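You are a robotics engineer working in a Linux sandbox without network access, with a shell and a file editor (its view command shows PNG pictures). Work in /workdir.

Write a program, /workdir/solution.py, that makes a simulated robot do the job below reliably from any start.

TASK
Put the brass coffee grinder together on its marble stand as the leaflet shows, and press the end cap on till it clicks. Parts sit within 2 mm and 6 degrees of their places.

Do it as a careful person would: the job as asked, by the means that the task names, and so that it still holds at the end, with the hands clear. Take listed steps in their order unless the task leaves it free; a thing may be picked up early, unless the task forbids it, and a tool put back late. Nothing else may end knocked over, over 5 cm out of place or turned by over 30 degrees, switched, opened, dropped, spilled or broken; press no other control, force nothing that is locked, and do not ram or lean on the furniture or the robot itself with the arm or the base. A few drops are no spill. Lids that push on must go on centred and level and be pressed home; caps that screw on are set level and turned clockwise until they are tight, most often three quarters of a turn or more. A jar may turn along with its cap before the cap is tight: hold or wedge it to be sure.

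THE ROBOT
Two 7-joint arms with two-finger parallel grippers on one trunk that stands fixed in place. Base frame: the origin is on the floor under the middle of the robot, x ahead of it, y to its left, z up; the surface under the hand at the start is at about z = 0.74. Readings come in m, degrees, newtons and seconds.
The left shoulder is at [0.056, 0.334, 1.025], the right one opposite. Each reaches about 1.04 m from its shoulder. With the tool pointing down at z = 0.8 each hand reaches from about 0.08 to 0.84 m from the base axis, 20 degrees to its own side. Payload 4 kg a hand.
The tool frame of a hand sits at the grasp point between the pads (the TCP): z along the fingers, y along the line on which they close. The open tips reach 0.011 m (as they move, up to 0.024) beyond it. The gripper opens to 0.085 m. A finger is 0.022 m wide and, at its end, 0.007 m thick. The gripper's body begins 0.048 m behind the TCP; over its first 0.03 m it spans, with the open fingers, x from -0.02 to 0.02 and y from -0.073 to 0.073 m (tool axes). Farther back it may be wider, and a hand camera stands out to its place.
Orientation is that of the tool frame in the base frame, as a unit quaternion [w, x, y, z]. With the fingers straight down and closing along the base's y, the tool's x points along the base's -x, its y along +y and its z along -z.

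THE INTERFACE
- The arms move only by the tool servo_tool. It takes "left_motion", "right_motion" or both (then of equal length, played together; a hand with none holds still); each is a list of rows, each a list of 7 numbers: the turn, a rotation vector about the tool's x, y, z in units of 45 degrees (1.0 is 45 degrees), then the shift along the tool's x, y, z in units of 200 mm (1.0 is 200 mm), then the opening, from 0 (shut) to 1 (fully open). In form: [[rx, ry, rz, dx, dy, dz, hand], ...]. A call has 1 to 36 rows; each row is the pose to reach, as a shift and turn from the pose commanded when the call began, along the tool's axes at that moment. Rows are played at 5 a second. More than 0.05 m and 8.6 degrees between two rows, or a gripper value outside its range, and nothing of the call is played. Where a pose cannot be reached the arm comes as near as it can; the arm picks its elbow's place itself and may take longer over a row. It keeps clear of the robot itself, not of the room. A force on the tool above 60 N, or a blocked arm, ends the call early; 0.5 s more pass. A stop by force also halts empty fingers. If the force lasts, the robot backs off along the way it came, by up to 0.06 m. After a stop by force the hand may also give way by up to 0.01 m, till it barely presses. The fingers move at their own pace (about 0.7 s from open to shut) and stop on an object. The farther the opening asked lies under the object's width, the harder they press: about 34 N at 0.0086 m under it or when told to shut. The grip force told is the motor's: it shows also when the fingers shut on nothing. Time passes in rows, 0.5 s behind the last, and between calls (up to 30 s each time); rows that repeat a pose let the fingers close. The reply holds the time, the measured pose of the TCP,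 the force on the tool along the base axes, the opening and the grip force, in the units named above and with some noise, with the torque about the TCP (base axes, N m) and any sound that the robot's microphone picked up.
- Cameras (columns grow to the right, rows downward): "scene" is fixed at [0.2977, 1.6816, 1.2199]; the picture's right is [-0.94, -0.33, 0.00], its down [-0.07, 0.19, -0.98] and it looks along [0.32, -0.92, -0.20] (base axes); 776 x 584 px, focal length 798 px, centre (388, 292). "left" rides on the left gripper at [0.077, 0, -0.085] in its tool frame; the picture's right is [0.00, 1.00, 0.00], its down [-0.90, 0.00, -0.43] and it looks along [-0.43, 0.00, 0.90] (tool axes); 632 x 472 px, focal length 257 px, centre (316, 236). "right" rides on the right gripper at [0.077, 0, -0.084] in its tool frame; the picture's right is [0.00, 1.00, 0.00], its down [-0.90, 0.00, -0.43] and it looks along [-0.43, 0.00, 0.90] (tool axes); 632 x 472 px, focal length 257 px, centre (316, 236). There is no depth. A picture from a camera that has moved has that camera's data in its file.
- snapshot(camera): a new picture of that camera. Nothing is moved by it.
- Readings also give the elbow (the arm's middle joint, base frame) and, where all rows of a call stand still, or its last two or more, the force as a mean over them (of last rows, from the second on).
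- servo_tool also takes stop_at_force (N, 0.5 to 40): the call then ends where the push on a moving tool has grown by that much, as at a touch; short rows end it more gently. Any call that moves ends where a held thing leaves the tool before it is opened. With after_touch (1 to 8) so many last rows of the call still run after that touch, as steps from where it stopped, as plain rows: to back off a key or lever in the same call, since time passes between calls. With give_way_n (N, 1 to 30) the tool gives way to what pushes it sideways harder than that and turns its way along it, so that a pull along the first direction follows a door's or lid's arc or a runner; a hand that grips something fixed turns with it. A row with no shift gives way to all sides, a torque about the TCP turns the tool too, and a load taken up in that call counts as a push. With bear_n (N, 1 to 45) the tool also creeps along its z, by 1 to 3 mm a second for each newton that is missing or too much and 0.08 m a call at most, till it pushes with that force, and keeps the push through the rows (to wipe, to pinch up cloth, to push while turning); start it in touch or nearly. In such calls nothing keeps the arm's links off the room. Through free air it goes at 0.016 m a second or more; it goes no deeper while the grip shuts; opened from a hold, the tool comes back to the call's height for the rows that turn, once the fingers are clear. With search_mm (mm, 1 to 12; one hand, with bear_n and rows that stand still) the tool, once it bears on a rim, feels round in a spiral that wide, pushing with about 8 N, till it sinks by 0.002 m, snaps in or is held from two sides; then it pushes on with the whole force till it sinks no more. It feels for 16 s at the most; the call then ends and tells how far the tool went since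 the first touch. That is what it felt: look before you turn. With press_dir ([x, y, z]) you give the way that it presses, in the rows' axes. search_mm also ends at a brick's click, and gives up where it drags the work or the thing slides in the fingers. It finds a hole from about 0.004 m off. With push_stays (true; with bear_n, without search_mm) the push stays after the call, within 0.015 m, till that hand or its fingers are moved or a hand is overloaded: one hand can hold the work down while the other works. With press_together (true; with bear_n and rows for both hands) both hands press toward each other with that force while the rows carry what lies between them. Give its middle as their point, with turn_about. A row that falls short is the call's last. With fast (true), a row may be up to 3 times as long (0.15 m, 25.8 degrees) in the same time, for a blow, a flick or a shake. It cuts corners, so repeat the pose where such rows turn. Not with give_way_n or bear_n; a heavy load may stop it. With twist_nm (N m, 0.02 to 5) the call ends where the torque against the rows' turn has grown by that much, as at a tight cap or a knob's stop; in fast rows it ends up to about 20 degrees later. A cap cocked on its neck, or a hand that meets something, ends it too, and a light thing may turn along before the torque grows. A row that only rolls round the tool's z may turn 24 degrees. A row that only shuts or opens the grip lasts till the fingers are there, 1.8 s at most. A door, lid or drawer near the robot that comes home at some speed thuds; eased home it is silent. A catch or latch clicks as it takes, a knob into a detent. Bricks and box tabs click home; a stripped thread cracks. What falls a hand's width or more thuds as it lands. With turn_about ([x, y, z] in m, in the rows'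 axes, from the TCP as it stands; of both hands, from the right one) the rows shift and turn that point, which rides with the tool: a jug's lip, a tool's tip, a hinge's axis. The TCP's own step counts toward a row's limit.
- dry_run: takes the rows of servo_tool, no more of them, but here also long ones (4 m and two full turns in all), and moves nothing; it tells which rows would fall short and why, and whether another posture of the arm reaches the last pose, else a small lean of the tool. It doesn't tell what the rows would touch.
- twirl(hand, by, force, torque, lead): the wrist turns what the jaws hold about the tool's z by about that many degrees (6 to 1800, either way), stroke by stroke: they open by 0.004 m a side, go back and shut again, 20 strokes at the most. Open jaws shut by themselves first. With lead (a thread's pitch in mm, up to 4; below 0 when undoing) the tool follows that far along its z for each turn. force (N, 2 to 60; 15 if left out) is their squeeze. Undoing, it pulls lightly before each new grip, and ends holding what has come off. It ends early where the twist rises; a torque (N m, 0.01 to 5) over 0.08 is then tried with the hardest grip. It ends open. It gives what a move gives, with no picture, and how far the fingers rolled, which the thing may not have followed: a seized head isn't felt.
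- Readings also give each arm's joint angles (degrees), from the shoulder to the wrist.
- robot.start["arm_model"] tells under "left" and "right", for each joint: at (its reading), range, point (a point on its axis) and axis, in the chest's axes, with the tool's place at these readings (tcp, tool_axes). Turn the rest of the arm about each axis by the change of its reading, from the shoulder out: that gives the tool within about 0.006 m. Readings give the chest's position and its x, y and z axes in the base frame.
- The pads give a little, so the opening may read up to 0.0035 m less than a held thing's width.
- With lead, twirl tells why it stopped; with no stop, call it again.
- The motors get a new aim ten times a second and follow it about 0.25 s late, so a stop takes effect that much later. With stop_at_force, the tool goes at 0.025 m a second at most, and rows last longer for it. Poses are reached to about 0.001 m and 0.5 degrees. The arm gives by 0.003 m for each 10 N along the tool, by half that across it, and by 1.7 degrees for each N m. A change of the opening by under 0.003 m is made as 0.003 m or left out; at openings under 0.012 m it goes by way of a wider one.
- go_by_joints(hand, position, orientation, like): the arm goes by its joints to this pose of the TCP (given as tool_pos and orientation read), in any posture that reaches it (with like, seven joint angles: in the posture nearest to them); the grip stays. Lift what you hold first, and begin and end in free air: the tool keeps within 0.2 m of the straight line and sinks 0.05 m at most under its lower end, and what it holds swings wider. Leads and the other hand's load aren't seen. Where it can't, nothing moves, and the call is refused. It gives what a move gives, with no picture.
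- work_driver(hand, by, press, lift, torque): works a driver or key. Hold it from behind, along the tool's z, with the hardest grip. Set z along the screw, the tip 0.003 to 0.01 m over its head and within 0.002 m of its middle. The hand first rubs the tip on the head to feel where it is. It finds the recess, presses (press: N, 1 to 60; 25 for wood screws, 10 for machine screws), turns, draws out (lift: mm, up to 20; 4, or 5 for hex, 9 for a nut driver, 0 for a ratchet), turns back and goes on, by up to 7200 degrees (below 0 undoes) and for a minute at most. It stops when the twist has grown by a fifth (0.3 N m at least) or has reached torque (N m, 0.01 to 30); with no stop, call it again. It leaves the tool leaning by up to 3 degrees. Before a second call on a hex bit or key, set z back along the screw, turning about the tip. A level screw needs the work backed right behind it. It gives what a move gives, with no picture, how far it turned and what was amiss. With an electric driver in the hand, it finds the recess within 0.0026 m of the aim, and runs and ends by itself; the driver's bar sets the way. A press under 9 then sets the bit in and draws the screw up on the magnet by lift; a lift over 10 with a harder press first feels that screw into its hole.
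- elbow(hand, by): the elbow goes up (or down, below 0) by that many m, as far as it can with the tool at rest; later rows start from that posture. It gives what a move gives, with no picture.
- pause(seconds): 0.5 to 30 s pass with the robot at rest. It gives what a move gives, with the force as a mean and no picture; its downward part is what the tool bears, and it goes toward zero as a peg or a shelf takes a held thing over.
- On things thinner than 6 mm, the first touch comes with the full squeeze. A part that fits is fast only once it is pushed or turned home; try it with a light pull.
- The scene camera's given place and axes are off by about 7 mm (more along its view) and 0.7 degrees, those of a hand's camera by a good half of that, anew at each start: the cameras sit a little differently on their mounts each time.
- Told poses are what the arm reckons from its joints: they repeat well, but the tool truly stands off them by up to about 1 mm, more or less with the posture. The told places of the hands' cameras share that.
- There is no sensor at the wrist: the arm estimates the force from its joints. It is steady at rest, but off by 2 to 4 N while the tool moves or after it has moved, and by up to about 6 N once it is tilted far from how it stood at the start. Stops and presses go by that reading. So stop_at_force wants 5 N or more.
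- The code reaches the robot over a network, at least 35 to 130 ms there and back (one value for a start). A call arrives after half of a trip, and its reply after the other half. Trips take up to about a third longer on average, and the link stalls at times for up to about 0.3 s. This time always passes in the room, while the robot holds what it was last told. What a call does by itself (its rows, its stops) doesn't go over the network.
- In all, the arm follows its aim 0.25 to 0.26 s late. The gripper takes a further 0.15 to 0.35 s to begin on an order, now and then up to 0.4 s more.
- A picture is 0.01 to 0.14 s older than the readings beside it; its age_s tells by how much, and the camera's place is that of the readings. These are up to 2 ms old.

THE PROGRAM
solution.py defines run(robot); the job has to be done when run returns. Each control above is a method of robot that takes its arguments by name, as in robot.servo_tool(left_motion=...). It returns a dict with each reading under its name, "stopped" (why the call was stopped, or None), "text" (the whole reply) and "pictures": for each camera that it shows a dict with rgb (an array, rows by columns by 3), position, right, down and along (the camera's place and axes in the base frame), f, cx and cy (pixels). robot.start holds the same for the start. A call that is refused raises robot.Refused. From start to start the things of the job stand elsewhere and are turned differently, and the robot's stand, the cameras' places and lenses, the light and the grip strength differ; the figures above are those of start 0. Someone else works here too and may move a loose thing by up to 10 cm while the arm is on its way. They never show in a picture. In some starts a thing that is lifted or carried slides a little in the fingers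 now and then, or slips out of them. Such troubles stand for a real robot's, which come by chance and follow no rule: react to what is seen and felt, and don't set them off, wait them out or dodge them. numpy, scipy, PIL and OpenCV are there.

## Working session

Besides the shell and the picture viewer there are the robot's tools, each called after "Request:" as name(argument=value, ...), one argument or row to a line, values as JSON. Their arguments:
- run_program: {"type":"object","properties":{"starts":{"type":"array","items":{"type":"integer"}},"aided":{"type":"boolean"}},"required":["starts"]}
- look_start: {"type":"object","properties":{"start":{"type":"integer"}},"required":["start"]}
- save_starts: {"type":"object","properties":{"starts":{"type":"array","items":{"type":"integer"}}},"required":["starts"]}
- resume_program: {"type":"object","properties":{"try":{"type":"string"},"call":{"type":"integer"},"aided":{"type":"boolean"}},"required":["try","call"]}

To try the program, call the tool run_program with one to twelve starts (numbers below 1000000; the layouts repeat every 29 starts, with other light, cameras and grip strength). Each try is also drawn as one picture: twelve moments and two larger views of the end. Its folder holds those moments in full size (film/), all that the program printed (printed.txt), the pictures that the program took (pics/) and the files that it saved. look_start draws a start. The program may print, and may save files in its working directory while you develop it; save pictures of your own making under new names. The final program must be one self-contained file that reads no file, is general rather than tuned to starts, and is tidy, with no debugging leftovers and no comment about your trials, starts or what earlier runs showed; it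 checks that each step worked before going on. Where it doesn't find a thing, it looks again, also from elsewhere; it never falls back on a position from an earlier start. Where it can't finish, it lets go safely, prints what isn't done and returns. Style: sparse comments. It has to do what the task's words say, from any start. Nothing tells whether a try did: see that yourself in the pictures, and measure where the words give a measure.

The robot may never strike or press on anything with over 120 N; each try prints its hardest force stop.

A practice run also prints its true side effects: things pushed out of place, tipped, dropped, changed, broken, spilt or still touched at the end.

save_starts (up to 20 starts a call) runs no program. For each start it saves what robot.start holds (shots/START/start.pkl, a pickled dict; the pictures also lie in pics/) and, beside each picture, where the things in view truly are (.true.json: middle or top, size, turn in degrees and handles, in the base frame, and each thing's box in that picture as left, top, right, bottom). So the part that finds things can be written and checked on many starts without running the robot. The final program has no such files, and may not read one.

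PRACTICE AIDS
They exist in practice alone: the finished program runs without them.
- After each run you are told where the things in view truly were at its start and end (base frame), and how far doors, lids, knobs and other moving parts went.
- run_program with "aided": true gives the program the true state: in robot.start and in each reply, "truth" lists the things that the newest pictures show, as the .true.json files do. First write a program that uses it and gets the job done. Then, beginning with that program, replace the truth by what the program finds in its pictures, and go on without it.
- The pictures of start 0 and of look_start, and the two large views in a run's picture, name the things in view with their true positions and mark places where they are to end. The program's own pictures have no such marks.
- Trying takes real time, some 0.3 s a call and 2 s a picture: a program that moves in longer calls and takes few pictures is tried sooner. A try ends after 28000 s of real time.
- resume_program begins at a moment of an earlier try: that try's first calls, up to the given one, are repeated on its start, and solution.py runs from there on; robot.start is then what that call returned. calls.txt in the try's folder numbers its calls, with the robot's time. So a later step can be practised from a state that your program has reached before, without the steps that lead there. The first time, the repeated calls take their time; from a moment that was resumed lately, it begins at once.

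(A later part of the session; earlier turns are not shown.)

```bash
cd /workdir; cat src/f_arm.py src/g_rig.py src/h_plan.py
```

```text
# The arms

class Chain:
    """An arm's kinematics, for many postures at once."""

    def __init__(self, start, name):
        model, chest = start["arm_model"][name], Pose(start["chest position"], np.transpose(start["chest axes"]))
        self.zero, self.limits = np.array(model["at"]), np.array(model["range"])
        self.points, self.axes = chest.to_world(np.array(model["point"])), unit(np.array(model["axis"])) @ chest.R.T
        self.tool = chest @ Pose(model["tcp"], np.transpose(model["tool_axes"]))
        self.shoulder = self.points[1]

    def forward(self, q):
        """Tool places and axes, and each joint's point and axis."""
        R, shift, points, axes = np.tile(np.eye(3), (len(q), 1, 1)), 0, [], []
        for point, axis, change in zip(self.points, self.axes, (q - self.zero).T):
            points.append(R @ point + shift)
            axes.append(R @ axis)
            R = R @ spin(axis, change)
            shift = points[-1] - R @ point
        return R @ self.tool.p + shift, R @ self.tool.R, np.stack(points, 1), np.stack(axes, 1)

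    def refine(self, p, R, q, rounds=25):
        """Postures near q that reach the poses with the third joint kept, and whether they do."""
        q, free = np.array(q, float), [0, 1, 3, 4, 5, 6]
        misses, active = np.ones(len(q)), np.arange(len(q))
        for _ in range(rounds):
            at, axes_at, points, axes = self.forward(q[active])
            error = np.c_[p[active] - at, 0.3 * rotvec(R[active] @ axes_at.transpose(0, 2, 1))]
            misses[active] = np.linalg.norm(error, axis=1)
            go_on = misses[active] > 0.3 * MM
            J = np.concatenate([np.cross(axes, at[:, None] - points), 0.3 * axes], 2)[go_on][:, free]
            active = active[go_on]
            if not len(active):
                break
            step = np.linalg.solve(J @ J.transpose(0, 2, 1) + 2e-4 * np.eye(6), J @ error[go_on, :, None])[..., 0]
            q[np.ix_(active, free)] += np.degrees(step / np.maximum(1, np.abs(step).max(1, keepdims=True) / 0.6))
        return q, misses < MM

    def strain(self, q):
        """A cost that grows near joint limits and singular postures."""
        room = np.minimum(q - self.limits[:, 0], self.limits[:, 1] - q)
        room[:, 5] = np.minimum(room[:, 5], np.abs(q[:, 5]) - 3)
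        room[:, 3] -= 6
        return np.where(room.min(1) > 5, (np.maximum(0, 30 - room) ** 2).sum(1) / 400, np.inf)

    def solve(self, poses, side, now):
        """For each pose the easiest posture to get to from now, and its cost."""
        swivels = np.array([-25, -55, 5])
        p = np.repeat([pose.p for pose in poses], len(swivels), 0)
        R = np.repeat([pose.R for pose in poses], len(swivels), 0)
        out = p - 0.31 * R[:, :, 2] - self.shoulder
        radial = side * np.degrees(np.arctan2(out[:, 1], out[:, 0]))
        heading = side * np.degrees(np.arctan2(-R[:, 0, 1], R[:, 1, 1]))
        q = np.tile([0.0, 35, 0, 80, 0, 60, 0], (len(p), 1))
        q[:, 2] = np.tile(swivels, len(poses))
        q[:, 0], q[:, 6] = -radial - 0.5 * q[:, 2], wrap(180 + radial - heading)
        q, reached = self.refine(p, R, q)
        flipped = wrap(q[:, 5]) < 0
        q[flipped, 4:] = q[flipped, 4:] * [1, -1, 1] + [180, 0, 180]
        if flipped.any():
            q[flipped], reached[flipped] = self.refine(p[flipped], R[flipped], q[flipped], 8)
        q = wrap(q)
        cost = self.strain(q) + np.abs(q[:, 2] - swivels[0]) / 80 + np.abs(q - now).max(1) / 150
        cost += np.maximum(0, np.abs(q[:, 4]) - 70) / 60 + (q[:, 6] > 60)
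        cost = np.where(reached & (q[:, 1] > -30), cost, np.inf).reshape(len(poses), -1)
        best = cost.argmin(1) + len(swivels) * np.arange(len(poses))
        return q[best], cost.min(1)

    def follow(self, q, poses):
        """The postures that carry on from q through the poses, or None."""
        path = [q]
        for pose in poses:
            q, reached = self.refine(pose.p[None], pose.R[None], path[-1][None])
            if not reached[0] or np.isinf(self.strain(q)[0]) or np.abs(q[0] - path[-1]).max() > 70:
                return None
            path.append(q[0])
        return path[1:]


class Arm:
    def __init__(self, start, name):
        self.name, self.side = name, 1 if name == "left" else -1
        self.chain, self.mount = Chain(start, name), MOUNT
        self.opening, self.middle = FULL_OPEN, 0.0
        self.held, self.in_hand = None, None
        self.read(start)

    def read(self, reply):
        w, x, y, z = reply[self.name + "_orientation"]
        self.tool = Pose(reply[self.name + "_tool_pos"], Rotation.from_quat([x, y, z, w]).as_matrix())
        self.q = np.array(reply[self.name + "_joint angles"], float)
        self.width = reply[self.name + "_grip_width"]
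        self.force = np.array(reply[self.name + "_contact_force"], float)

    def solve(self, poses):
        """Postures and costs; reaching over to the other arm's side of the work costs more."""
        postures, costs = self.chain.solve(poses, self.side, self.q)
        back = np.array([pose.to_world(np.array([0.04, 0, -0.2]))[1] for pose in poses])
        return postures, costs + np.maximum(0, 0.03 - self.side * (back - self.middle)) / 0.06

    def rows(self, path, step, hold):
        """Servo rows along straight lines through the poses."""
        rows, last, back = [], self.tool, self.tool.inverse()
        for pose in path:
            turned = np.degrees(np.linalg.norm(rotvec(last.R.T @ pose.R)))
            count = int(max(np.linalg.norm(pose.p - last.p) / step, turned / 7.5)) + 1
            for k in range(1, count + 1):
                local = back @ last.blend(pose, k / count)
                rows.append([*np.degrees(rotvec(local.R)) / 45, *local.p / 0.2, self.opening / FULL_OPEN])
            last = pose
        return np.array(rows + rows[-1:] * hold).tolist()

    def links(self, q):
        """Points along the middle of the forearm and wrist."""
        joints = self.chain.forward(np.atleast_2d(q))[2]
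        t = np.linspace(0, 1, 5)[:, None, None]
        return np.vstack([joints[:, 3] + t * (joints[:, 5] - joints[:, 3]),
                          joints[:, 5] + t * (joints[:, 6] - joints[:, 5])]).transpose(1, 0, 2)
class Rig:
    """Both arms, and what is known of the things they move among."""

    def __init__(self, robot):
        self.robot = robot
        self.arms = [Arm(robot.start, name) for name in ("left", "right")]
        self.things, self.last_seen, self.placed = {}, {}, []
        self.clutter, self.parking, self.clicked = np.zeros((0, 3)), False, False

    def note(self, *a):
        pass

    def remember(self, shape, pose):
        """Notes where a thing is; what is assembled goes along with the stand."""
        for part in self.placed if shape is STAND else []:
            self.things[part] = self.things[part] + (pose.p - self.last_seen[STAND])
        self.things[shape], self.last_seen[shape] = pose, pose.p

    def forget(self, shape):
        self.things.pop(shape, None)

    def other(self, arm):
        return self.arms[arm is self.arms[0]]

    def call(self, control, **arguments):
        try:
            reply = getattr(self.robot, control)(**arguments)
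        except self.robot.Refused as refusal:
            raise Trouble(f"{control} was refused: {refusal}")
        for arm in self.arms:
            arm.read(reply)
        self.clicked |= any(sound in str(reply.get("heard")) for sound in ("click", "snap"))
        return reply

    def check_hold(self, arm):
        if arm.held and arm.width < arm.held.width - 0.005:
            step, arm.held = arm.held, None
            self.last_seen[step.part] = arm.tool.p
            raise Trouble(f"the {step.part.name} slipped out of the fingers")

    def finish(self, arm, reply):
        """Ends a move through free air, which nothing should have stopped."""
        if reply["stopped"]:
            self.call("pause", seconds=1.0)
        self.check_hold(arm)
        if reply["stopped"]:
            raise Trouble(f"the {arm.name} arm was stopped: {reply['stopped']}")

    def servo(self, arm, rows, **options):
        motion, other = {arm.name + "_motion": rows}, self.other(arm)
        if np.any(np.array(rows)[:, :6]) and not self.apart(arm, arm.q, other.q, 0.3) and not self.parking:
            text = self.robot.dry_run(**motion)["text"]
            if "other arm" in text:
                self.note(text)
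                self.park(other)
        reply = self.call("servo_tool", **motion, **options)
        if any("out of reach" in key for key in reply):
            self.check_hold(arm)
            raise Trouble(f"the {arm.name} arm fell short")
        return reply

    def move(self, arm, *path, step=0.03):
        path = list(path)
        while len(arm.rows(path, step, 1)) > 36:
            self.move(arm, path.pop(0) if len(path) > 1 else arm.tool.blend(path[0], 0.5), step=step)
        self.finish(arm, self.servo(arm, arm.rows(path, step, 1)))

    def feel(self, arm, goal, force=6, step=0.003):
        """Goes straight to the goal or to a touch; returns the way that was left."""
        step = max(step, np.linalg.norm(goal.p - arm.tool.p) / 33)
        reply = self.servo(arm, arm.rows([goal], step, 1), stop_at_force=force)
        if reply["stopped"]:
            self.call("pause", seconds=0.6)
        self.check_hold(arm)
        return np.linalg.norm(goal.p - arm.tool.p)

    def grip(self, arm, opening):
        arm.opening = min(opening, FULL_OPEN)
        self.servo(arm, [[0.0] * 6 + [arm.opening / FULL_OPEN]] * 3)

    def look(self, arm):
        picture = self.robot.snapshot(camera=arm.name)["pictures"][arm.name]
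        return View(picture, arm.tool @ arm.mount, [(a.tool, a.width) for a in self.arms])

    def floor(self, points):
        if BOARD not in self.things:
            return np.full(np.shape(points)[:-1], TABLE + BOARD.height)
        inside = np.abs(self.things[BOARD].to_local(points)[..., :2]) < BOARD.boxes[1][0, :2]
        return TABLE + BOARD.height * inside.all(-1)

    def obstacles(self, *but):
        hulls = [pose.to_world(shape.hull) for shape, pose in self.things.items() if shape not in but]
        return np.vstack(hulls + [self.clutter])

    def occluders(self, *but):
        return [(shape, pose) for shape, pose in self.things.items() if shape not in but + (BOARD,)]

    def gap(self, tool, width, points, load=None, far=0.03):
        """How near a hand, or its load, comes to the points or to the surface below."""
        centres, halves = hand_boxes(width)
        halves[4:] += 3 * MM
        bodies = [(tool, centres, halves)] + ([(tool @ load[1], *load[0].boxes)] if load else [])
        least = far
        for pose, centres, halves in bodies:
            corners = pose.to_world(centres[:, None] + halves[:, None] * CORNERS)
            least = min(least, box_gap(pose.to_local(points), centres, halves, far),
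                        (corners[..., 2] - self.floor(corners)).min() + 1.3 * MM)
        return least

    def hand_points(self, tool, width):
        return tool.to_world(np.vstack([box_edges(*box, 0.02) for box in zip(*hand_boxes(width))]))

    def apart(self, arm, q, other_q, margin=0.18):
        """Whether the forearms and wrists keep clear of each other."""
        mine, theirs = arm.links(q).reshape(-1, 1, 3), self.other(arm).links(other_q).reshape(-1, 3)
        return np.linalg.norm(mine - theirs, axis=2).min() > margin

    def route(self, arm, goal, posture, mind_other=True):
        """A clear way to the goal: straight out, across by the joints through some postures, straight in."""
        other, points = self.other(arm), self.obstacles()
        if mind_other:
            points = np.vstack([points, self.hand_points(other.tool, other.width)])
        load = (arm.held.part, arm.in_hand) if arm.held else None
        width = arm.width if arm.held else max(arm.width, arm.opening)

        def gap(tool):
            return self.gap(tool, width, points, load)

        def exits(tool, q):
            """Poses that a straight line reaches: its length, the pose, its posture and its gap."""
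            inward, margin = unit(flat(arm.chain.shoulder - tool.p)), min(0.012, gap(tool) - 3 * MM)
            out = [(0, tool, q, gap(tool))]
            for k, way in enumerate((EZ, EZ + 0.6 * inward, EZ + 1.5 * inward - tool.axis, -tool.axis)):
                last = q
                for length in np.arange(1, 9) * 0.035:
                    end = tool + length * unit(way)
                    postures = arm.chain.follow(last, [end])
                    if not postures or min(gap(end), gap(end + -0.017 * unit(way))) < margin:
                        break
                    last = postures[0]
                    out.append((length + 0.02 * k, end, last, gap(end)))
            return sorted(out, key=lambda option: option[0])

        def clear(a, b):
            sweep = np.linspace(a[2], b[2], int(np.abs(b[2] - a[2]) @ [4, 3, 3, 3, 2, 2, 1] / 8) + 3)
            p, R, _, _ = arm.chain.forward(sweep)
            margins = np.min([end[3] - 4 * MM + 0.2 * np.linalg.norm(p - end[1].p, axis=1) for end in (a, b)], 0)
            return ((not mind_other or self.apart(arm, sweep, other.q, 0.14)) and p[:, 0].min() > 0.25
                    and all(gap(Pose(p[k], R[k])) > min(0.025, margins[k]) for k in np.argsort(p[:, 2])))

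        starts, ends = exits(arm.tool, arm.q), exits(goal, posture)
        pairs = sorted(itertools.product(starts, ends), key=lambda pair: pair[0][0] + pair[1][0])
        for a, b in pairs[:40] + pairs[40:400:6]:
            if clear(a, b):
                return a[1], [b[2]]
        for elbow in (75, 95):
            q = np.r_[(arm.q[0] + posture[0]) / 2, 15, -25, elbow, (arm.q[4:] + posture[4:]) / 2]
            via = 0, Pose(*[value[0] for value in arm.chain.forward(q[None])[:2]]), q, 0.03
            a, b = (next((end for end in side if clear(end, via)), None) for side in (starts, ends))
            if a and b:
                return a[1], [q, b[2]]
        return None

    def travel(self, arm, goal, posture=None):
        """Takes a hand through free air to the goal, clearing the other one away if need be."""
        if posture is None:
            (posture,), (cost,) = arm.solve([goal])
            if np.isinf(cost):
                raise Trouble(f"the {arm.name} arm cannot reach there")
        free = self.parking or self.apart(arm, posture, self.other(arm).q, 0.17)
        route = self.route(arm, goal, posture) if free else None
        if route is None and not self.parking:
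            self.park(self.other(arm))
            route = self.route(arm, goal, posture)
        if route is None:
            raise Trouble(f"the {arm.name} arm has no clear way")
        start, postures = route
        if np.linalg.norm(start.p - arm.tool.p) > 2 * MM or (not arm.held and abs(arm.width - arm.opening) > 0.004):
            self.move(arm, start, step=0.04)
        for q in postures:
            self.swing_to(arm, q)
        if np.linalg.norm(goal.p - arm.tool.p) > 2 * MM or angle(goal.axis, arm.tool.axis) > 1:
            self.move(arm, goal, step=0.04)

    def swing_to(self, arm, posture):
        """Goes by the joints, in stages where the tool would stray far from a straight line."""
        sweep = np.linspace(arm.q, posture, 2 * int(np.abs(posture - arm.q).max() / 30) + 3)
        p, R, _, _ = arm.chain.forward(sweep)
        if np.abs(posture - arm.q).max() < 5:
            return self.move(arm, Pose(p[-1], R[-1]))
        astray = np.linalg.norm(p - np.linspace(p[0], p[-1], len(p)), axis=1).max()
        if astray > 0.15 or p[:, 2].min() < min(p[0, 2], p[-1, 2]) - 0.035:
            self.swing_to(arm, sweep[len(sweep) // 2])
            return self.swing_to(arm, posture)
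        x, y, z, w = Rotation.from_matrix(R[-1]).as_quat().tolist()
        try:
            reply = self.call("go_by_joints", hand=arm.name, position=p[-1].tolist(), orientation=[w, x, y, z],
                              like=posture.tolist())
        except Trouble:
            self.move(arm, *[Pose(*pose) for pose in zip(p[1:], R[1:])])
        else:
            self.finish(arm, reply)

    def park(self, arm):
        self.parking = True
        try:
            self.travel(arm, Pose([0.42, 0.42 * arm.side, 1.06], leaning(-80 * arm.side, 0)))
        finally:
            self.parking = False

    def vantages(self, arm, target, distances, slants):
        """Tool poses whose camera sees the target, at (elevation, lean) slants, with postures and costs."""
        tools, costs = [], []
        for k, distance in enumerate(distances):
            for (n, (elevation, lean)), heading in itertools.product(enumerate(slants), HEADINGS):
                R = leaning(heading, lean)
                eye = target - distance * (spin(EZ, heading) @ spin(EY, elevation) @ EX)
                tools.append(Pose(eye - R @ arm.mount.p, R))
                costs.append(0.4 * k + 0.2 * n)
        postures, strain = arm.solve(tools)
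        return tools, postures, strain + costs

    def view_from(self, arm, target, distances, slants, across=None, busy=()):
        """Brings a camera to see the target, if asked across a direction and clear of the other hand's work."""
        tools, postures, costs = self.vantages(arm, target, distances, slants)
        if across is not None:
            costs = costs + [3 * (unit(flat(target - t.to_world(arm.mount.p))) @ across) ** 2 for t in tools]
        points = np.vstack([self.obstacles()] + [self.hand_points(tool, width) for tool, width, _ in busy])
        for k in np.argsort(costs)[:np.isfinite(costs).sum()]:
            if (self.gap(tools[k], FULL_OPEN, points) > 0.02
                    and (not busy or self.apart(arm, postures[k], [q for *_, q in busy]))
                    and self.route(arm, tools[k], postures[k], mind_other=False)):
                arm.opening = FULL_OPEN
                self.travel(arm, tools[k], postures[k])
                return True
        return False
LEANS = (0, 15, 30, 45, 60, 75, 90, 105, 120, 135, 150, 165, 180, -15, -30, -45, -60, -75, -90, -120, -150)
BACK_OFF = 0.065


def pad_places(step, lean):
    """Places (ahead of the axis, up it) for the tips' middle, with the worth and the depth of each grip."""
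    low, high = step.band
    ups = np.arange(low - 0.008, high + 0.0081, max(0.5 * MM, (high - low) / 16))
    places = np.array(list(itertools.product(np.arange(-14, 14.1, 1) * MM, ups)))
    R = leaning(0, lean)[[0, 2]]
    touch = np.stack([0 * places[:, :1] + np.zeros(16), np.linspace(low, high, 16) + 0 * places[:, :1]], -1)
    across, along = np.moveaxis((touch - places[:, None]) @ R[:, [0, 2]], -1, 0)
    margin = np.minimum(0.011 - np.abs(across), np.minimum(-along, 0.035 + along))
    worth = np.minimum(1, np.clip(margin / 0.004, 0, 1).mean(1) * (high - low) / min(high - low, 0.018))
    worth += 0.2 * ramp(margin.max(1), 0, 0.009) - 0.5 * np.abs(places[:, 1] - low) - np.abs(across.mean(1))
    order = np.argsort(-worth)[:(margin.max(1) > 1.2 * MM).sum()]
    return places[order], worth[order], places[order, 1] - 0.011 * abs(np.sin(np.radians(lean)))


class Planner(Rig):
    """Chooses grasps, and the poses in which a held part is put down."""

    def grasps(self, step, pose, to_seat):
        """Tool poses in the part's frame that keep the hand off the surface, with their costs."""
        centres, halves = hand_boxes(step.width)
        halves[4:] += 3 * MM
        corners = (centres[:, None] + halves[:, None] * CORNERS).reshape(-1, 3) - fingertip(step.width) * EZ
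        out = []
        for lean in LEANS:
            places, worth, lowest = pad_places(step, lean)
            if to_seat:
                places, worth = places[lowest >= step.lowest], worth[lowest >= step.lowest]
            for heading in HEADINGS:
                R = leaning(heading, lean)
                if (pose.R @ R)[2, 2] > -0.2:
                    continue
                tips = places[:, :1] * toward(heading) + places[:, 1:] * EZ
                hand = corners @ (pose.R @ R).T
                hand = pose.to_world(tips)[:, None] + hand[hand[:, 2] < hand[:, 2].min() + 0.013]
                free = np.flatnonzero((hand[..., 2] - self.floor(hand)).min(1) > 1.25 * MM)
                if len(free):
                    k = free[0]
                    cost = 3 * (1.2 - worth[k]) + (abs(lean - step.lean) / 45 + (lean < 0)) * to_seat
                    key = lean, tuple(places[k].round(4)), heading % step.period if step.period else 0
                    out.append((cost, Pose(tips[k] - fingertip(step.width) * R[:, 2], R), key))
        return out

    def can_take(self, step, pose, grasp, points):
        tool, own = pose @ grasp, grasp.to_local(step.part.hull)
        centres, halves = hand_boxes(step.width)
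        if box_gap(own, centres[4:], halves[4:]) < 3 * MM or box_gap(own, centres[:4], halves[:4]) < -0.6 * MM:
            return False
        if self.gap(tool, step.width, points) < 2.5 * MM:
            return False
        points = np.vstack([points, pose.to_world(step.part.hull)])
        return all(self.gap(tool + -back * tool.axis, step.wide, points) > 2.5 * MM + back / 8
                   for back in np.linspace(0, BACK_OFF, 4))

    def choose_grasp(self, step, pose, destination):
        """The best hand, grasp and posture for which destination(arm, part in hand) finds a way."""
        grasps = self.grasps(step, pose, destination == self.seating)
        if not grasps:
            return None
        tools, options = [pose @ grasp for _, grasp, _ in grasps], []
        for arm in self.arms:
            postures, strain = arm.solve(tools)
            options += [(strain[k] + grasps[k][0], k, arm, postures[k]) for k in np.flatnonzero(np.isfinite(strain))]
        points, takeable, ways, best, least = self.obstacles(step.part), {}, {}, None, np.inf
        for cost, k, arm, posture in sorted(options, key=lambda option: option[0]):
            if cost + 0.2 > least:
                break
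            _, grasp, key = grasps[k]
            if k not in takeable:
                takeable[k] = self.can_take(step, pose, grasp, points)
            if not takeable[k]:
                continue
            if (arm, key) not in ways:
                ways[arm, key] = destination(arm, step, grasp.inverse())
            way = ways[arm, key]
            if way and cost + way[0] < least:
                near = tools[k] + -BACK_OFF * tools[k].axis
                postures = arm.chain.follow(posture, [near, tools[k] + 0.04 * EZ])
                if postures:
                    best, least = (arm, grasp, near, postures[0]), cost + way[0]
        return best

    def seat(self, step):
        return self.things[STAND] + step.seat * EZ

    def clear_height(self, step):
        """How far over its seat a part's foot is clear of all that stands on the stand."""
        top = TIP[1] * MM if SPINDLE in self.placed else step.guides[0][1]
        return top + 0.012 - step.seat

    def lowering(self, arm, step, in_hand, parts, rise, points, extra=0.0):
        """Of the part's poses, the easiest that the hand can come down to and leave: cost, pose, postures."""
        tools = [part @ in_hand.inverse() for part in parts]
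        postures, costs = arm.solve([tool + rise * EZ for tool in tools])
        costs = costs + extra + arm.solve(tools)[1] / 2
        for k in np.argsort(costs)[:np.isfinite(costs).sum()]:
            tool, loose = tools[k], step.width + 0.014
            left = np.vstack([points, parts[k].to_world(step.part.hull)])
            if (all(self.gap(tool + h * EZ, step.width, points) > 0.3 * MM for h in np.linspace(0, rise, 7))
                    and self.gap(tool, loose, points) > 2 * MM
                    and all(self.gap(tool + -b * tool.axis, loose, left) > 2 * MM for b in (0.02, 0.04, BACK_OFF))):
                path = arm.chain.follow(postures[k], [tool + rise / 2 * EZ, tool, tool + -BACK_OFF * tool.axis])
                if path:
                    return costs[k], parts[k], [postures[k]] + path
        return None

    def seating(self, arm, step, in_hand):
        """A way to bring the held part down on its seat. The crank is to point to the right."""
        seat = self.seat(step) + step.drop * EZ
        if step.period:
            yaws = -90 + np.arange(0, 360, step.period)
        else:
            yaws = HEADINGS - bearing(np.cross(EZ, in_hand.R[1]))
        parts = [Pose(seat.p, spin(EZ, yaw)) for yaw in yaws]
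        return self.lowering(arm, step, in_hand, parts, self.clear_height(step) + 0.012, self.obstacles(step.part))

    def free_spots(self, step, near):
        """Level places with room for the hand, the nearest first."""
        spots = np.array([[x, y, 0] for x in np.arange(0.40, 0.76, 0.02) for y in np.arange(-0.44, 0.45, 0.02)])
        spots[:, 2] = self.floor(spots)
        reach = np.abs(step.part.hull[:, :2]).max() + 0.025
        level = np.all([self.floor(spots + reach * toward(h)) == spots[:, 2] for h in range(0, 360, 45)], 0)
        points = self.obstacles(step.part, BOARD)[::5, :2]
        room = np.array([np.linalg.norm(points - spot[:2], axis=1).min() for spot in spots])
        cost = np.linalg.norm(flat(spots - near), axis=1) + 6 * np.maximum(0, 0.11 - room) + abs(spots[:, 0] - 0.56)
        usable = level & (room > reach + 0.02)
        return spots[usable][np.argsort(cost[usable])]

    def resting(self, arm, step, in_hand, spots):
        """A way to put the held part down on a free spot, as nearly upright as the hand allows."""
        closing, points = unit(flat(in_hand.R[1])), self.obstacles(step.part)
        for tilt in (90,) if step.part is SPINDLE else (0, 12, 25, 40, 55, 70, 90):
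            for spot in spots:
                parts = []
                for sign in (1, -1)[:1 + (tilt > 0)]:
                    R = spin(closing, sign * tilt)
                    foot = spot + (0.5 * MM - (step.part.hull @ R[2]).min()) * EZ
                    if (R @ in_hand.R.T)[2, 2] < -0.15:
                        parts += [Pose(foot, spin(EZ, yaw) @ R) for yaw in HEADINGS]
                way = parts and self.lowering(arm, step, in_hand, parts, 0.04, points, tilt / 8)
                if way:
                    return way
        return None
```

```bash
cd /workdir; cat src/i_find.py
```

```text
SEARCH_ORDER = [STAND, CUP, BARREL, BLACK, COPPER, RING, LID, CRANK, SPINDLE, COLLAR, CAP]
SWEEPS = {"left": (0.5, 0.32, 0.14), "right": (-0.54, -0.37, -0.2, -0.03)}
LIKELY, SURE = 0.55, 0.8


def mosaic(views, points, mix):
    """The mean of what the views show at the points, and how many of them do."""
    total = sum(sample(view.paint(mix), view.project(points)) for view in views)
    return total[..., 0] / (total[..., 1] + 0.01), total[..., 1]


def best_of(options):
    return max(options, key=lambda option: option[0], default=(0, None))


class Finder(Planner):
    """Finds the things on the table."""

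    def overview(self, arm, ys, x=0.6):
        views, arm.opening = [], FULL_OPEN
        for y in ys:
            tool = Pose([x, y, 0.99], leaning(-80 * arm.side, 0))
            if self.gap(tool, FULL_OPEN, self.obstacles()) < 0.028:
                tool = tool + 0.04 * EZ
            self.travel(arm, tool)
            views.append(self.look(arm))
        return views

    def survey(self):
        """Passes each camera over its half of the table, calibrates it and finds what is there."""
        self.clutter, views = grid((300, 700, 0), 20) + [0.65, 0, TABLE + 0.165], []
        for k, arm in enumerate(self.arms):
            own = self.overview(arm, SWEEPS[arm.name])
            arm.mount = calibrate(own)
            for view in own:
                view.camera = view.hands[k][0] @ arm.mount
            views += own
            self.park(arm)
        self.things[BOARD] = self.find_board(views)
        self.things[HOLDER] = self.things[BOARD] @ HOLDER_ON_BOARD
        for shape in SEARCH_ORDER:
            self.search(views, shape)
        self.clutter = self.find_clutter(views)

    def find_board(self, views):
        pose, shifts = Pose([0.68, 0, TABLE]), grid((130, 200, 0), 2.5)
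        outline = BOARD.outline(EZ, 0.03)
        outline, scores = outline[outline[:, 2] > BOARD.height - MM], 0
        for k, sign in itertools.product((0, 1), (-1, 1)):
            edge = outline[np.isclose(outline[:, k] * sign, BOARD.boxes[1][0, k])]
            scores += sweep(views, pose.to_world(edge[:, :3]), edge[:, 3:6], shifts, 1.0)
        return fit(views, BOARD, pose + shifts[scores.argmax()], freedom([3, 3, 0], 0, 1))

    def find_clutter(self, views):
        """Points on the leaflet, which leans back behind the board, and on coloured packets beside it."""
        wall = grid((0, 420, 130), 20) + [0.165, 0, 0.13]
        wall[:, 0] += 0.38 * wall[:, 2]
        points = self.table_grid()
        tops = points + 0.022 * EZ
        vivid = mosaic(views, tops, dict(vivid=1))[0] > 0.6
        vivid = cv2.morphologyEx(vivid.astype(np.uint8), cv2.MORPH_OPEN, np.ones((3, 3))) > 0
        tops = tops[vivid & (points[..., 2] == TABLE) & (points[..., 1] < self.things[BOARD].p[1])][::2]
        for shape, pose in self.occluders():
            tops = tops[np.linalg.norm(flat(tops - pose.to_world(shape.middle)), axis=1) > shape.reach + 0.02]
        return np.vstack([self.things[BOARD].to_world(wall), tops])

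    def table_grid(self):
        """Places on and around the board."""
        x, y = np.meshgrid(np.arange(-0.33, 0.21, 0.004), np.arange(-0.6, 0.52, 0.004), indexing="ij")
        points = self.things[BOARD].to_world(np.dstack([x, y, 0 * x]))
        points[..., 2] = self.floor(points)
        return points

    def likely_spots(self, views, shape, near, reach):
        """The places that are most of the part's colour and not taken by something else."""
        points = self.table_grid() + min(shape.height / 2, shape.radius) * EZ
        paint, seen = mosaic(views, points, shape.patches[0][0])
        seen, size = np.minimum(seen, 1), shape.radius / 0.004 * (1.2 if shape is CRANK else 0.6)
        inner, outer = (cv2.GaussianBlur(paint * seen, (0, 0), s) / (cv2.GaussianBlur(seen, (0, 0), s) + 0.05)
                        for s in (size, 2.5 * size))
        heat = inner - outer
        if shape is STAND:
            around = toward(np.arange(0, 360, 20))
            rims = np.vstack([around * 0.061, around * 0.0245]) + 0.015 * EZ
            heat = 0.2 * heat + sweep(views, rims, np.cross(EZ, flat(rims)) * 20, points, 2.0)
        peaks = (heat == cv2.dilate(heat, np.ones((9, 9)))) & (heat > 0.02) & (seen > 0.5)
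        peaks &= np.linalg.norm(flat(points - near), axis=2) < reach
        spots = points[peaks][np.argsort(-heat[peaks])]
        return [spot for spot in spots[:40] if not self.taken(shape, spot)][:10]

    def taken(self, shape, point):
        others = [] if shape is STAND else self.occluders(shape, HOLDER)
        return any(box_gap(pose.to_local(point[None]), *other.boxes) < 4 * MM for other, pose in others)

    def board_edge(self, point):
        """How far a point is inside the board's nearest edge, and the way out over it."""
        board = self.things[BOARD]
        local = board.to_local(point)[:2]
        inside = BOARD.boxes[1][0, :2] - np.abs(local)
        k = inside.argmin()
        return inside[k], np.sign(local[k]) * board.R[:, k]

    def stances(self, shape, spot):
        """The ways a part can stand, lean on the board's edge or lie at a spot, in groups."""
        def resting(R, floor=None):
            pose = Pose(spot - R @ shape.middle, R)
            hull = pose.to_world(shape.hull)
            return pose + -(hull[:, 2] - (floor or self.floor(hull))).min() * EZ

        inside, outward = self.board_edge(spot)
        floors = [TABLE, TABLE + BOARD.height] if abs(inside) < 0.012 else [self.floor(spot)]
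        yaws = np.arange(-180, 180, 7.5 if shape in (CRANK, SPINDLE) else 15)
        upright = spin(EZ, yaws if shape is CRANK else [0])
        rolls = {CRANK: (90, -90), SPINDLE: (94,)}.get(shape, (90,))
        groups = [[resting(R, floor) for R in upright for floor in floors if shape is not SPINDLE]]
        if -np.abs(shape.hull[:, :2]).max() - 0.012 < inside < 0.008 and shape is not SPINDLE:
            tilts = (12,) if shape in (CRANK, STAND) else (12, 24, 36, 48)
            groups.append([resting(spin(np.cross(EZ, outward), tilt) @ R) for R in upright for tilt in tilts])
        if shape is not STAND:
            groups.append([resting(spin(EZ, yaw) @ spin(EX, roll), self.floor(spot)) for yaw in yaws for roll in rolls])
        if shape not in (STAND, CRANK, SPINDLE, COLLAR):
            groups.append([resting(spin(EX, 180), self.floor(spot))])
        return groups

    def snap(self, views, shape, pose, shifts):
        """Fits a part near a pose; returns a score and the pose."""
        others = [other for other in self.occluders(shape) if np.linalg.norm(other[1].p - pose.p) < 0.15]
        scores = slide(views, [(shape, pose)], shifts, others) + 0.5 * contrast(views, shape, pose, shifts)
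        pose = pose + shifts[scores.argmax()]
        if min(pose.tilt, 180 - pose.tilt) < 0.1:
            pose = fit(views, shape, pose, freedom([3, 3, 0.1], 0, 8 * (shape is CRANK)), others)
        else:
            pose = fit(views, shape, pose, freedom(3, 6, 8), others)
            foot = shape.hull[(shape.hull @ pose.R[2]).argmin()]
            sight, over = pose.to_world(foot) - views[0].camera.p, pose.to_world(foot)[2] - TABLE
            over -= BOARD.height * (over > BOARD.height / 2)
            if abs(over) < 5 * MM:
                pose = fit(views, shape, pose + -sight * over / sight[2], freedom([3, 3, 0.1], 4, 4), others, (2, 1.5), foot)
        return likeness(views, shape, pose, others), pose

    def identify(self, views, shape, spot):
        """The best fitting stance of the part about a spot: score and pose."""
        views = [view for view in views if in_sight(view, spot[None])[0]]
        views, found = sorted(views, key=lambda view: np.linalg.norm(view.camera.p - spot))[:3], []
        for k, group in enumerate(self.stances(shape, spot) if views else []):
            tried = []
            for pose in group:
                shifts = grid((16, 16, 0), 4) if shape.radius > 0.02 else grid((6, 6, 0), 3)
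                if shape in (CRANK, SPINDLE):
                    along = flat(pose.R @ shape.middle if shape is SPINDLE else pose.R[:, 0] * shape.middle[0])
                    shifts = np.vstack([shifts + t * along for t in np.linspace(-1, 1, 7)])
                scores = contrast(views, shape, pose, shifts)
                tried.append((scores.max(), pose + shifts[scores.argmax()]))
            for colours, pose in sorted(tried, key=lambda option: -option[0])[:4]:
                if colours > 0.05:
                    score, pose = self.snap(views, shape, pose, grid((5, 5, 0), 1))
                    found.append((score - 0.04 * (k > 0) - 0.03 * (pose.tilt > 120), pose))
        return best_of(found)

    def search(self, views, shape, near=np.zeros(3), reach=9.0, enough=LIKELY):
        """Looks for a part in the views, and notes it if it is there."""
        found = []
        if shape is SPINDLE:
            score, pose = self.snap(views, shape, self.things[HOLDER], grid((8, 8, 0), 1))
            found.append((score + 0.3 * (score > 0.5), pose))
        for k, spot in enumerate(self.likely_spots(views, shape, near, reach)):
            if best_of(found)[0] > SURE + 0.15 * (k < 3 and shape is not SPINDLE):
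                break
            score, pose = self.identify(views, shape, spot)
            if pose and not self.taken(shape, pose.to_world(shape.middle)):
                found.append((score, pose))
        score, pose = best_of(found)
        self.note('search', shape.name, [(round(float(s), 2), p.to_world(shape.middle)) for s, p in found])
        if score > enough:
            self.remember(shape, pose)

    def confirm(self, shape, arm):
        """Takes a close look at a part; returns its pose, or None where it is gone."""
        views, last = [self.look(arm)], self.things[shape]
        score, pose = self.snap(views, shape, last, grid((6, 6, 0), 1))
        self.note('confirm', shape.name, round(score, 2), (pose.p - last.p) * 1000, round(pose.tilt))
        self.forget(shape)
        if score < (LIKELY if shape is SPINDLE else SURE):
            self.search(views, shape, last.p, 0.15, max(score + 0.1, LIKELY))
        if shape not in self.things and score > LIKELY:
            self.remember(shape, pose)
        return self.things.get(shape)

    def locate(self, shape):
        """Where the part is; if that isn't known, it looks again from ever more places."""
        for attempt, x in enumerate((0.6, 0.6, 0.5, 0.68)):
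            if shape in self.things:
                break
            near, views = self.last_seen.get(shape, np.array([0.6, 0, 0])), []
            for arm in self.arms:
                ys = np.array(SWEEPS[arm.name]) + 0.04 * (attempt - 1) * arm.side
                if attempt == 0:
                    ys = near[1] + arm.side * np.array([0.1, -0.02]) if near[1] * arm.side > 0 else []
                try:
                    views += self.overview(arm, ys, x)
                except Trouble as trouble:
                    print("Looking from elsewhere:", trouble)
            if views:
                self.search(views, shape, near, 9.0 if attempt else 0.16, LIKELY if attempt else SURE - 0.1)
        if shape not in self.things:
            raise Trouble(f"the {shape.name} is nowhere to be seen")
        return self.things[shape]
```

```bash
cd /workdir; cat src/j_job.py; cat src/aid.py
```

```text
LOW_SLANTS = ((20, 35), (30, 25), (20, 50), (35, 10))
HOVER = 0.007
PROBES = np.vstack([0 * EX, 1.4 * MM * toward(np.array([0, 180, 60, 240, 120, 300]))])


class Gauge(Finder):
    """Measures a held part and its seat, with both cameras where it can."""

    def watches(self, arm, target):
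        camera = arm.tool @ arm.mount
        return np.linalg.norm(target - camera.p) < 0.31 and angle(target - camera.p, camera.axis) < 26

    def watchers(self, arm, step):
        return [arm] + [self.other(arm)] * bool(self.watches(self.other(arm), self.mouth(step)))

    def mouth(self, step):
        return self.things[STAND].p + np.mean([entry for _, entry in step.guides]) * EZ

    def watch_seat(self, arm, step, seated, postures):
        """Has the other hand's camera look across the seat, if there is room for it."""
        tool, helper, target = seated @ arm.in_hand.inverse(), self.other(arm), self.mouth(step)
        busy = [(tool + self.clear_height(step) * EZ, step.width, postures[0]), (tool, step.wide, postures[2]),
                (tool + -BACK_OFF * tool.axis, step.wide, postures[3])]
        across = unit(flat(target - tool.to_world(arm.mount.p)))
        sight = unit(target - helper.tool.to_world(helper.mount.p))
        points = np.vstack([self.hand_points(tool, width) for tool, width, _ in busy])
        if not (self.watches(helper, target) and abs(unit(flat(sight)) @ across) < 0.65 and -0.6 < sight[2] < -0.15
                and self.gap(helper.tool, FULL_OPEN, points) > 0.015 and self.apart(helper, helper.q, postures)):
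            self.view_from(helper, target, (0.19, 0.23, 0.28), LOW_SLANTS, across, busy)
        elif helper.opening < FULL_OPEN:
            self.grip(helper, FULL_OPEN)

    def fit_held(self, arm, views, reach):
        """The held part's pose and score; it can have slid, or turned between the pads."""
        part, axes, others, expected = arm.held.part, arm.tool.R, self.occluders(), arm.tool @ arm.in_hand
        pivot = arm.in_hand.to_local(EZ * 0.015)
        free = np.vstack([freedom([2, 0.5, 2], [1, 5], 1, axes), freedom(0, 0, 6 * (part is CRANK), expected.R)])
        shifts, options = grid((reach, 0, reach), 0.6, axes), []
        for degrees in (0, -3, 3, -6, 6, -11, 11, -17, 17)[:5 if reach < 5 else None]:
            turned = moved(expected, np.r_[0, 0, 0, np.radians(degrees) * axes[:, 1]], expected.to_world(pivot))
            scores = slide(views, [(part, turned)], shifts, others) * (1 - 0.006 * abs(degrees))
            scores *= 1 - 0.03 * np.linalg.norm(shifts, axis=1) / MM
            options.append((scores.max(), turned + shifts[scores.argmax()]))
        pose = fit(views, part, best_of(options)[1], free, others, (2.5, 2, 1.5), pivot, expected)
        return pose, max(support(views, part, pose, others), default=0)

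    def measure_hold(self, arm):
        expected = arm.tool @ arm.in_hand
        pose, score = self.fit_held(arm, [self.look(arm)], reach=8)
        self.note('hold', round(score, 2), (pose.p - expected.p) @ arm.tool.R * 1000, np.degrees(rotvec(pose.R @ expected.R.T)) @ arm.tool.R)
        if score > 0.25:
            arm.in_hand = arm.tool.inverse() @ pose

    def register(self, view, level, others):
        """How far from its known place a view shows the assembly near a level, and how clearly."""
        items = [(part, self.things[part]) for part in [STAND] + self.placed if part is not CRANK]
        items = [(part, pose) for part, pose in items if pose.p[2] + part.height > level - 0.07]
        shifts = grid((7, 7, 3), 1)
        scores = slide([view], items, shifts, others) * (1 - shifts ** 2 @ [1, 1, 4] / 0.02 ** 2)
        shifts = shifts[scores.argmax()] + grid((1, 1, 0.7), 0.33)
        scores = slide([view], items, shifts, others, 0.5) * (1 - shifts ** 2 @ [1, 1, 4] / 0.02 ** 2)
        return shifts[scores.argmax()], scores.max()

    def find_mouth(self, view, guide, level, others):
        """Where a view shows the guide's axis at a level; None where it doesn't show the assembly."""
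        shift, score = self.register(view, level, others)
        pose, shifts, slender = self.things[guide] + shift, grid((2, 2, 0), 0.5), guide is SPINDLE
        pivot = (level - self.things[guide].p[2]) * EZ
        scores = slide([view], [(guide, pose)], shifts, others) * (1 - (shifts ** 2).sum(1) / 0.005 ** 2)
        free = freedom([1, 1, 0.1], 0.3 * slender, 5 * slender)
        mouth = fit([view], guide, pose + shifts[scores.argmax()], free, others, (2, 1.5), pivot, pose).to_world(pivot)
        self.note('  mouth', shift * 1000, round(score, 2), (mouth - pose.to_world(pivot)) * 1000)
        return mouth if score > 0.1 else None

    def compare(self, arm, step, guide, entry):
        """Sees where the guide's mouth is and, from that, where the held part is. Returns the seat."""
        level, expected = self.things[STAND].p[2] + entry, arm.tool @ arm.in_hand
        others, seen = self.occluders() + [(step.part, expected)], []
        for watcher in self.watchers(arm, step):
            view = self.look(watcher)
            mouth = self.find_mouth(view, guide, level, others)
            if mouth is not None:
                seen.append((view, mouth))
        if not seen:
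            raise Trouble(f"the seat of the {step.part.name} is not to be seen")
        mouth = seen[0][1]
        held, score = self.fit_held(arm, [view.shifted(mouth - own) for view, own in seen], reach=4)
        self.note('  held', round(score, 2), (held.p - expected.p) * 1000)
        if score > 0.2:
            arm.in_hand = arm.tool.inverse() @ held
        return mouth + (step.seat - entry) * EZ

    def inspect(self, arm, step):
        """How far a part that is let go is over its seat, tilted and turned; None where it isn't seen."""
        part, others, views = step.part, self.occluders(), []
        seated = self.things[part]
        for watcher in self.watchers(arm, step):
            view = self.look(watcher)
            shift, clearness = self.register(view, seated.p[2], others)
            views += [view.shifted(-shift)] * int(clearness > 0.1)
        shifts, options = grid((0.7, 0.7, 7), 0.7) + 5 * MM * EZ, []
        for yaw in np.arange(-30, 31, 3) if part is CRANK else [0]:
            pose = Pose(seated.p, seated.R @ spin(EZ, yaw) @ spin(EY, 4 * (part is CRANK)))
            scores = slide(views, [(part, pose)], shifts, others) * (1 - 20 * np.abs(shifts[:, 2]))
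            options.append((scores.max(), pose + shifts[scores.argmax()]))
        free = freedom([0.7, 0.7, 3], 3, 4 * (part is CRANK))
        pose = fit(views, part, best_of(options)[1], free, others, (3, 2, 1.5), 0 * EZ)
        score = max(support(views, part, pose, others), default=0)
        self.note('  inspect', len(views), round(score, 2), (pose.p - seated.p) * 1000, round(pose.tilt, 1), round(bearing(pose.R[:, 0]), 1))
        if score > 0.28:
            return pose.p[2] - seated.p[2], pose.tilt, wrap(bearing(pose.R[:, 0]) - bearing(seated.R[:, 0]))
        return None


class Job(Gauge):
    def close_on(self, arm, step, grasp, pose):
        tool = pose @ grasp
        self.move(arm, tool + -0.022 * tool.axis)
        left = self.feel(arm, tool, force=8, step=0.005)
        if left < 3 * MM:
            self.grip(arm, 0)
        if left >= 3 * MM or abs(arm.width - step.width + MM) > 3.5 * MM:
            self.note('grasp', left, arm.width)
            self.grip(arm, step.wide)
            self.move(arm, arm.tool + -BACK_OFF * arm.tool.axis)
            raise Trouble(f"the fingers did not close on the {step.part.name}")
        arm.held, arm.in_hand = step, arm.tool.inverse() @ pose
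        arm.in_hand.p[1] -= arm.in_hand.to_world(step.band.mean() * EZ)[1]
        self.forget(step.part)

    def let_go(self, arm, pose):
        step, arm.held = arm.held, None
        self.remember(step.part, pose)
        self.grip(arm, step.width + 0.014)
        self.move(arm, arm.tool + -BACK_OFF * arm.tool.axis, step=0.02)

    def fetch(self, step):
        """Picks the part up; returns the hand, and whether its grip will do for the seat."""
        for _ in range(5):
            pose = self.locate(step.part)
            plan = self.choose_grasp(step, pose, self.seating)
            direct = plan is not None
            if not direct:
                spots = self.free_spots(step, pose.p)[:24:8]
                plan = self.choose_grasp(step, pose, lambda *hold: self.resting(*hold, spots))
            if plan is None:
                raise Trouble(f"the {step.part.name} cannot be gripped where it lies")
            arm, grasp, near, posture = plan
            self.note('plan', step.part.name, arm.name, direct, round(angle(grasp.axis, -EZ)), posture.round())
            arm.opening = step.wide
            self.travel(arm, near, posture)
            seen = self.confirm(step.part, arm)
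            if seen and np.linalg.norm(seen.p - pose.p) < 0.008 and angle(seen.axis, pose.axis) < 8:
                if not step.period:
                    seen = Pose(seen.p, swing(pose.axis, seen.axis) @ pose.R)
                self.close_on(arm, step, grasp, seen)
                self.move(arm, arm.tool + 0.04 * EZ, step=0.015)
                self.measure_hold(arm)
                return arm, direct
        raise Trouble(f"the {step.part.name} is never where it was last seen")

    def put_down(self, arm):
        step = arm.held
        way = self.resting(arm, step, arm.in_hand, self.free_spots(step, arm.tool.p)[:60:6])
        if way is None:
            raise Trouble(f"there is no place to put the {step.part.name} down")
        _, pose, postures = way
        self.travel(arm, (pose + 0.04 * EZ) @ arm.in_hand.inverse(), postures[0])
        self.measure_hold(arm)
        self.feel(arm, pose @ arm.in_hand.inverse())
        self.let_go(arm, arm.tool @ arm.in_hand)

    def height(self, arm):
        """How far the held part's foot is over the stand's."""
        return (arm.tool @ arm.in_hand).p[2] - self.things[STAND].p[2]

    def push(self, arm, depth):
        """Pushes straight down, ever harder, till the tool has sunk so far or something clicks; then eases off."""
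        start, aim = arm.tool.p, arm.tool.p
        for _ in range(32):
            if self.clicked or arm.tool.p[2] < start[2] - depth or arm.force[2] > 50:
                break
            shift = 0.7 * flat(start - arm.tool.p) - 2 * MM * EZ
            aim = aim + shift
            if self.servo(arm, arm.rows([arm.tool + shift], 0.01, 2))["stopped"]:
                aim = arm.tool.p
                break
            self.note('   push', (arm.tool.p - start) * 1000, arm.force)
        self.servo(arm, arm.rows([arm.tool + (arm.tool.p - aim)], 0.004, 2))
        self.note('   eased', (arm.tool.p - start) * 1000, arm.force)
        self.check_hold(arm)

    def holding(self, arm, seated, height):
        """The tool pose that has the part in line with its seat, at a height over the stand's foot."""
        return (seated + (height - arm.held.seat) * EZ) @ arm.in_hand.inverse()

    def align(self, arm, seated, guide, entry):
        """Hovers over the guide's mouth until the part is in line with it; returns the seated pose."""
        for look in range(3):
            seated = Pose(self.compare(arm, arm.held, guide, entry), seated.R)
            held, goal = arm.tool @ arm.in_hand, self.holding(arm, seated, entry + 0.004)
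            self.note('align', guide.name, (held.p - seated.p - (entry - arm.held.seat) * EZ) * 1000, round(held.tilt, 1))
            if look and np.linalg.norm(flat(held.p - seated.p)) < 0.6 * MM and held.tilt < 1.5:
                break
            self.move(arm, goal)
            if np.linalg.norm(flat(goal.p - arm.tool.p)) > 0.35 * MM:
                self.move(arm, goal)
            self.note('  moved', (arm.tool.p - goal.p) * 1000)
        return seated

    def enter(self, arm, tries, entry):
        """Dips the part at one seated pose after another till it goes in; returns that pose, or None."""
        for k, seated in enumerate(tries):
            if k:
                self.move(arm, arm.tool + 0.003 * EZ)
                self.move(arm, self.holding(arm, seated, entry + 0.003))
            goal = self.holding(arm, seated, max(entry - 0.0045, arm.held.seat + arm.held.drop))
            self.feel(arm, goal, step=0.002)
            self.note('entered', k, round((self.height(arm) - entry) * 1000, 1), (arm.tool.p - goal.p) * 1000)
            if self.height(arm) < entry - 2.2 * MM:
                return seated
        return None

    def lower(self, arm, step, seated):
        """Brings the part down from guide to guide, as far as it goes; returns the seated pose."""
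        self.clicked, home = False, step.seat + step.drop
        for guide, entry in step.guides:
            if self.height(arm) > entry:
                if self.feel(arm, self.holding(arm, seated, entry + HOVER), step=0.005) > 3 * MM:
                    return seated
                aligned = self.align(arm, seated, guide, entry)
                seated = self.enter(arm, [aligned + probe for probe in PROBES], entry)
                if seated is None:
                    return aligned
        if step.part is CRANK:
            turned = [Pose(seated.p, seated.R @ spin(EZ, yaw)) for yaw in (0, 16, -16, 32, -32, 45)]
            self.enter(arm, turned, SQUARE)
            if self.height(arm) > SQUARE - 2.2 * MM:
                return seated
        self.feel(arm, self.holding(arm, seated, home), step=0.002)
        self.note('lowered', round((self.height(arm) - step.seat) * 1000, 1), arm.force)
        if step.part is CAP or self.height(arm) > home + 1.5 * MM:
            self.push(arm, self.height(arm) - home + (2.5 if step.part is CAP else 1) * MM)
            self.note('pushed', round((self.height(arm) - step.seat) * 1000, 1), arm.force)
        return seated

    def insert(self, arm, step):
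        way = self.seating(arm, step, arm.in_hand)
        if way is None:
            return self.put_down(arm)
        _, seated, postures = way
        seated, clear = seated + -step.drop * EZ, self.clear_height(step)
        self.watch_seat(arm, step, seated, postures)
        self.travel(arm, (seated + (clear + 0.012) * EZ) @ arm.in_hand.inverse(), postures[0])
        self.measure_hold(arm)
        self.move(arm, (seated + (clear + 0.005) * EZ) @ arm.in_hand.inverse())
        try:
            self.settle(arm, step, seated)
        except Trouble:
            self.move(arm, arm.tool + max(0, step.seat + clear + 0.012 - self.height(arm)) * EZ, step=0.01)
            raise

    def settle(self, arm, step, seated):
        """Sets the part on its seat and lets go; where it stays high, lifts it a little and tries again."""
        for attempt in range(4):
            seated = self.lower(arm, step, seated)
            if self.height(arm) < step.seat + step.drop + (4 if step.part is CAP else 1.8) * MM:
                grasp, released = arm.in_hand.inverse(), arm.tool @ arm.in_hand
                self.let_go(arm, Pose(self.seat(step).p, seated.R))
                high, tilt, yaw = self.inspect(arm, step) or (0, 0, 0)
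                if step.part is CAP or (high < 2.5 * MM and tilt < 8) or attempt > 1:
                    if step.part is CRANK:
                        self.aim_crank(arm, step, grasp, released, yaw)
                    return self.placed.append(step.part)
                self.close_on(arm, step, grasp, Pose(seated.p + high * EZ, released.R))
            above = [entry for _, entry in step.guides if entry > self.height(arm) - 0.004]
            self.move(arm, arm.tool + (min(above, default=self.height(arm)) + HOVER - self.height(arm)) * EZ, step=0.01)
            self.measure_hold(arm)
        raise Trouble(f"the {step.part.name} does not go down on its seat")

    def aim_crank(self, arm, step, grasp, released, yaw):
        """Turns the crank by its hub, through its play on the square, till it points as the leaflet shows."""
        play, seated = 9, self.things[CRANK]
        for _ in range(4):
            if abs(yaw) < 3:
                break
            self.close_on(arm, step, grasp, released)
            way = -np.sign(yaw)
            turns = [Pose(released.p, spin(EZ, t * (way * play - yaw)) @ released.R) for t in (0.3, 0.6, 1)]
            self.move(arm, *[pose @ grasp for pose in turns + [Pose(released.p, spin(EZ, -yaw) @ released.R)]])
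            self.let_go(arm, seated)
            _, _, yaw = self.inspect(arm, step) or (0, 0, 0)
            play = np.clip(play - way * yaw, 0, 20)

    def fit_part(self, step):
        for attempt in range(8):
            try:
                arm = next((a for a in self.arms if a.held), None)
                arm, direct = (arm, attempt % 3 < 2) if arm else self.fetch(step)
                if direct:
                    self.insert(arm, step)
                else:
                    self.put_down(arm)
            except Trouble as trouble:
                print("Trying again:", trouble)
            if step.part in self.placed:
                return
        raise Trouble(f"the {step.part.name} could not be fitted")

    def level_stand(self):
        """Draws a stand that rests on the board's edge wholly onto the board, or off it, by its recess."""
        for _ in range(5):
            stand = self.locate(STAND)
            depth, outward = self.board_edge(stand.p)
            if stand.tilt < 2 and not -STAND.radius + MM < depth < 0.012:
                return self.remember(STAND, Pose([*stand.p[:2], self.floor(stand.p)]))
            ends = [stand.p + (depth - goal) * outward for goal in (0.018, -STAND.radius - 0.005)]
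            points = self.obstacles(STAND, BOARD)[:, :2]
            costs = [np.linalg.norm(end - stand.p) + (np.linalg.norm(points - end[:2], axis=1).min() < 0.066) for end in ends]
            self.note('drag', stand.p * 1000, stand.tilt, depth, costs)
            self.drag_stand(stand, ends[int(np.argmin(costs))])
        raise Trouble("the stand does not stand level")

    def drag_stand(self, stand, end):
        way, tip = unit(flat(end - stand.p)), fingertip(0)
        first = stand.to_world(0.021 * EZ)
        last = np.r_[end[:2], self.floor(end) + (0.021 if self.floor(end) > TABLE else 0.025)] + 0.0105 * way
        points, options = self.obstacles(STAND), []
        for arm in self.arms:
            tools = [Pose(first - tip * R[:, 2], R) for R in (leaning(h, lean) for lean in (0, 10) for h in HEADINGS)]
            postures, costs = arm.solve([tool + 0.06 * EZ for tool in tools])
            options += [(c, arm, t, q) for c, t, q in zip(costs, tools, postures) if np.isfinite(c)]
        for _, arm, tool, posture in sorted(options, key=lambda option: option[0]):
            path = [tool + 0.06 * EZ, tool, tool + (last - first)]
            if all(self.gap(pose, 0, points) > 0.006 for pose in path) and arm.chain.follow(posture, path):
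                arm.opening = FULL_OPEN
                self.travel(arm, path[0], posture)
                seen = self.confirm(STAND, arm)
                if seen is None or np.linalg.norm(seen.p - stand.p) > 0.008:
                    return
                self.grip(arm, 0)
                if self.feel(arm, tool + (seen.p - stand.p), step=0.005) < 3 * MM:
                    aim = arm.tool.p
                    for _ in range(4):
                        aim = aim + (path[2].p - arm.tool.p)
                        left = self.feel(arm, path[2], force=20)
                        self.note('dragged', left, arm.force)
                        if left < 1.5 * MM or np.linalg.norm(aim - arm.tool.p) > 0.02:
                            break
                    self.move(arm, arm.tool + (arm.tool.p - aim) + -0.005 * way)
                    self.remember(STAND, Pose(np.r_[end[:2], self.floor(end)]))
                self.move(arm, arm.tool + 0.07 * EZ)
                self.grip(arm, FULL_OPEN)
                self.confirm(STAND, arm)
                return
        raise Trouble("the stand's recess is out of reach")

    def work(self):
        self.survey()
        self.level_stand()
        for arm in self.arms:
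            arm.middle = self.things[STAND].p[1]
        for step in STEPS:
            self.fit_part(step)
        for arm in self.arms:
            self.park(arm)


def run(robot):
    Job(robot).work()cat: src/aid.py: No such file or directory
```

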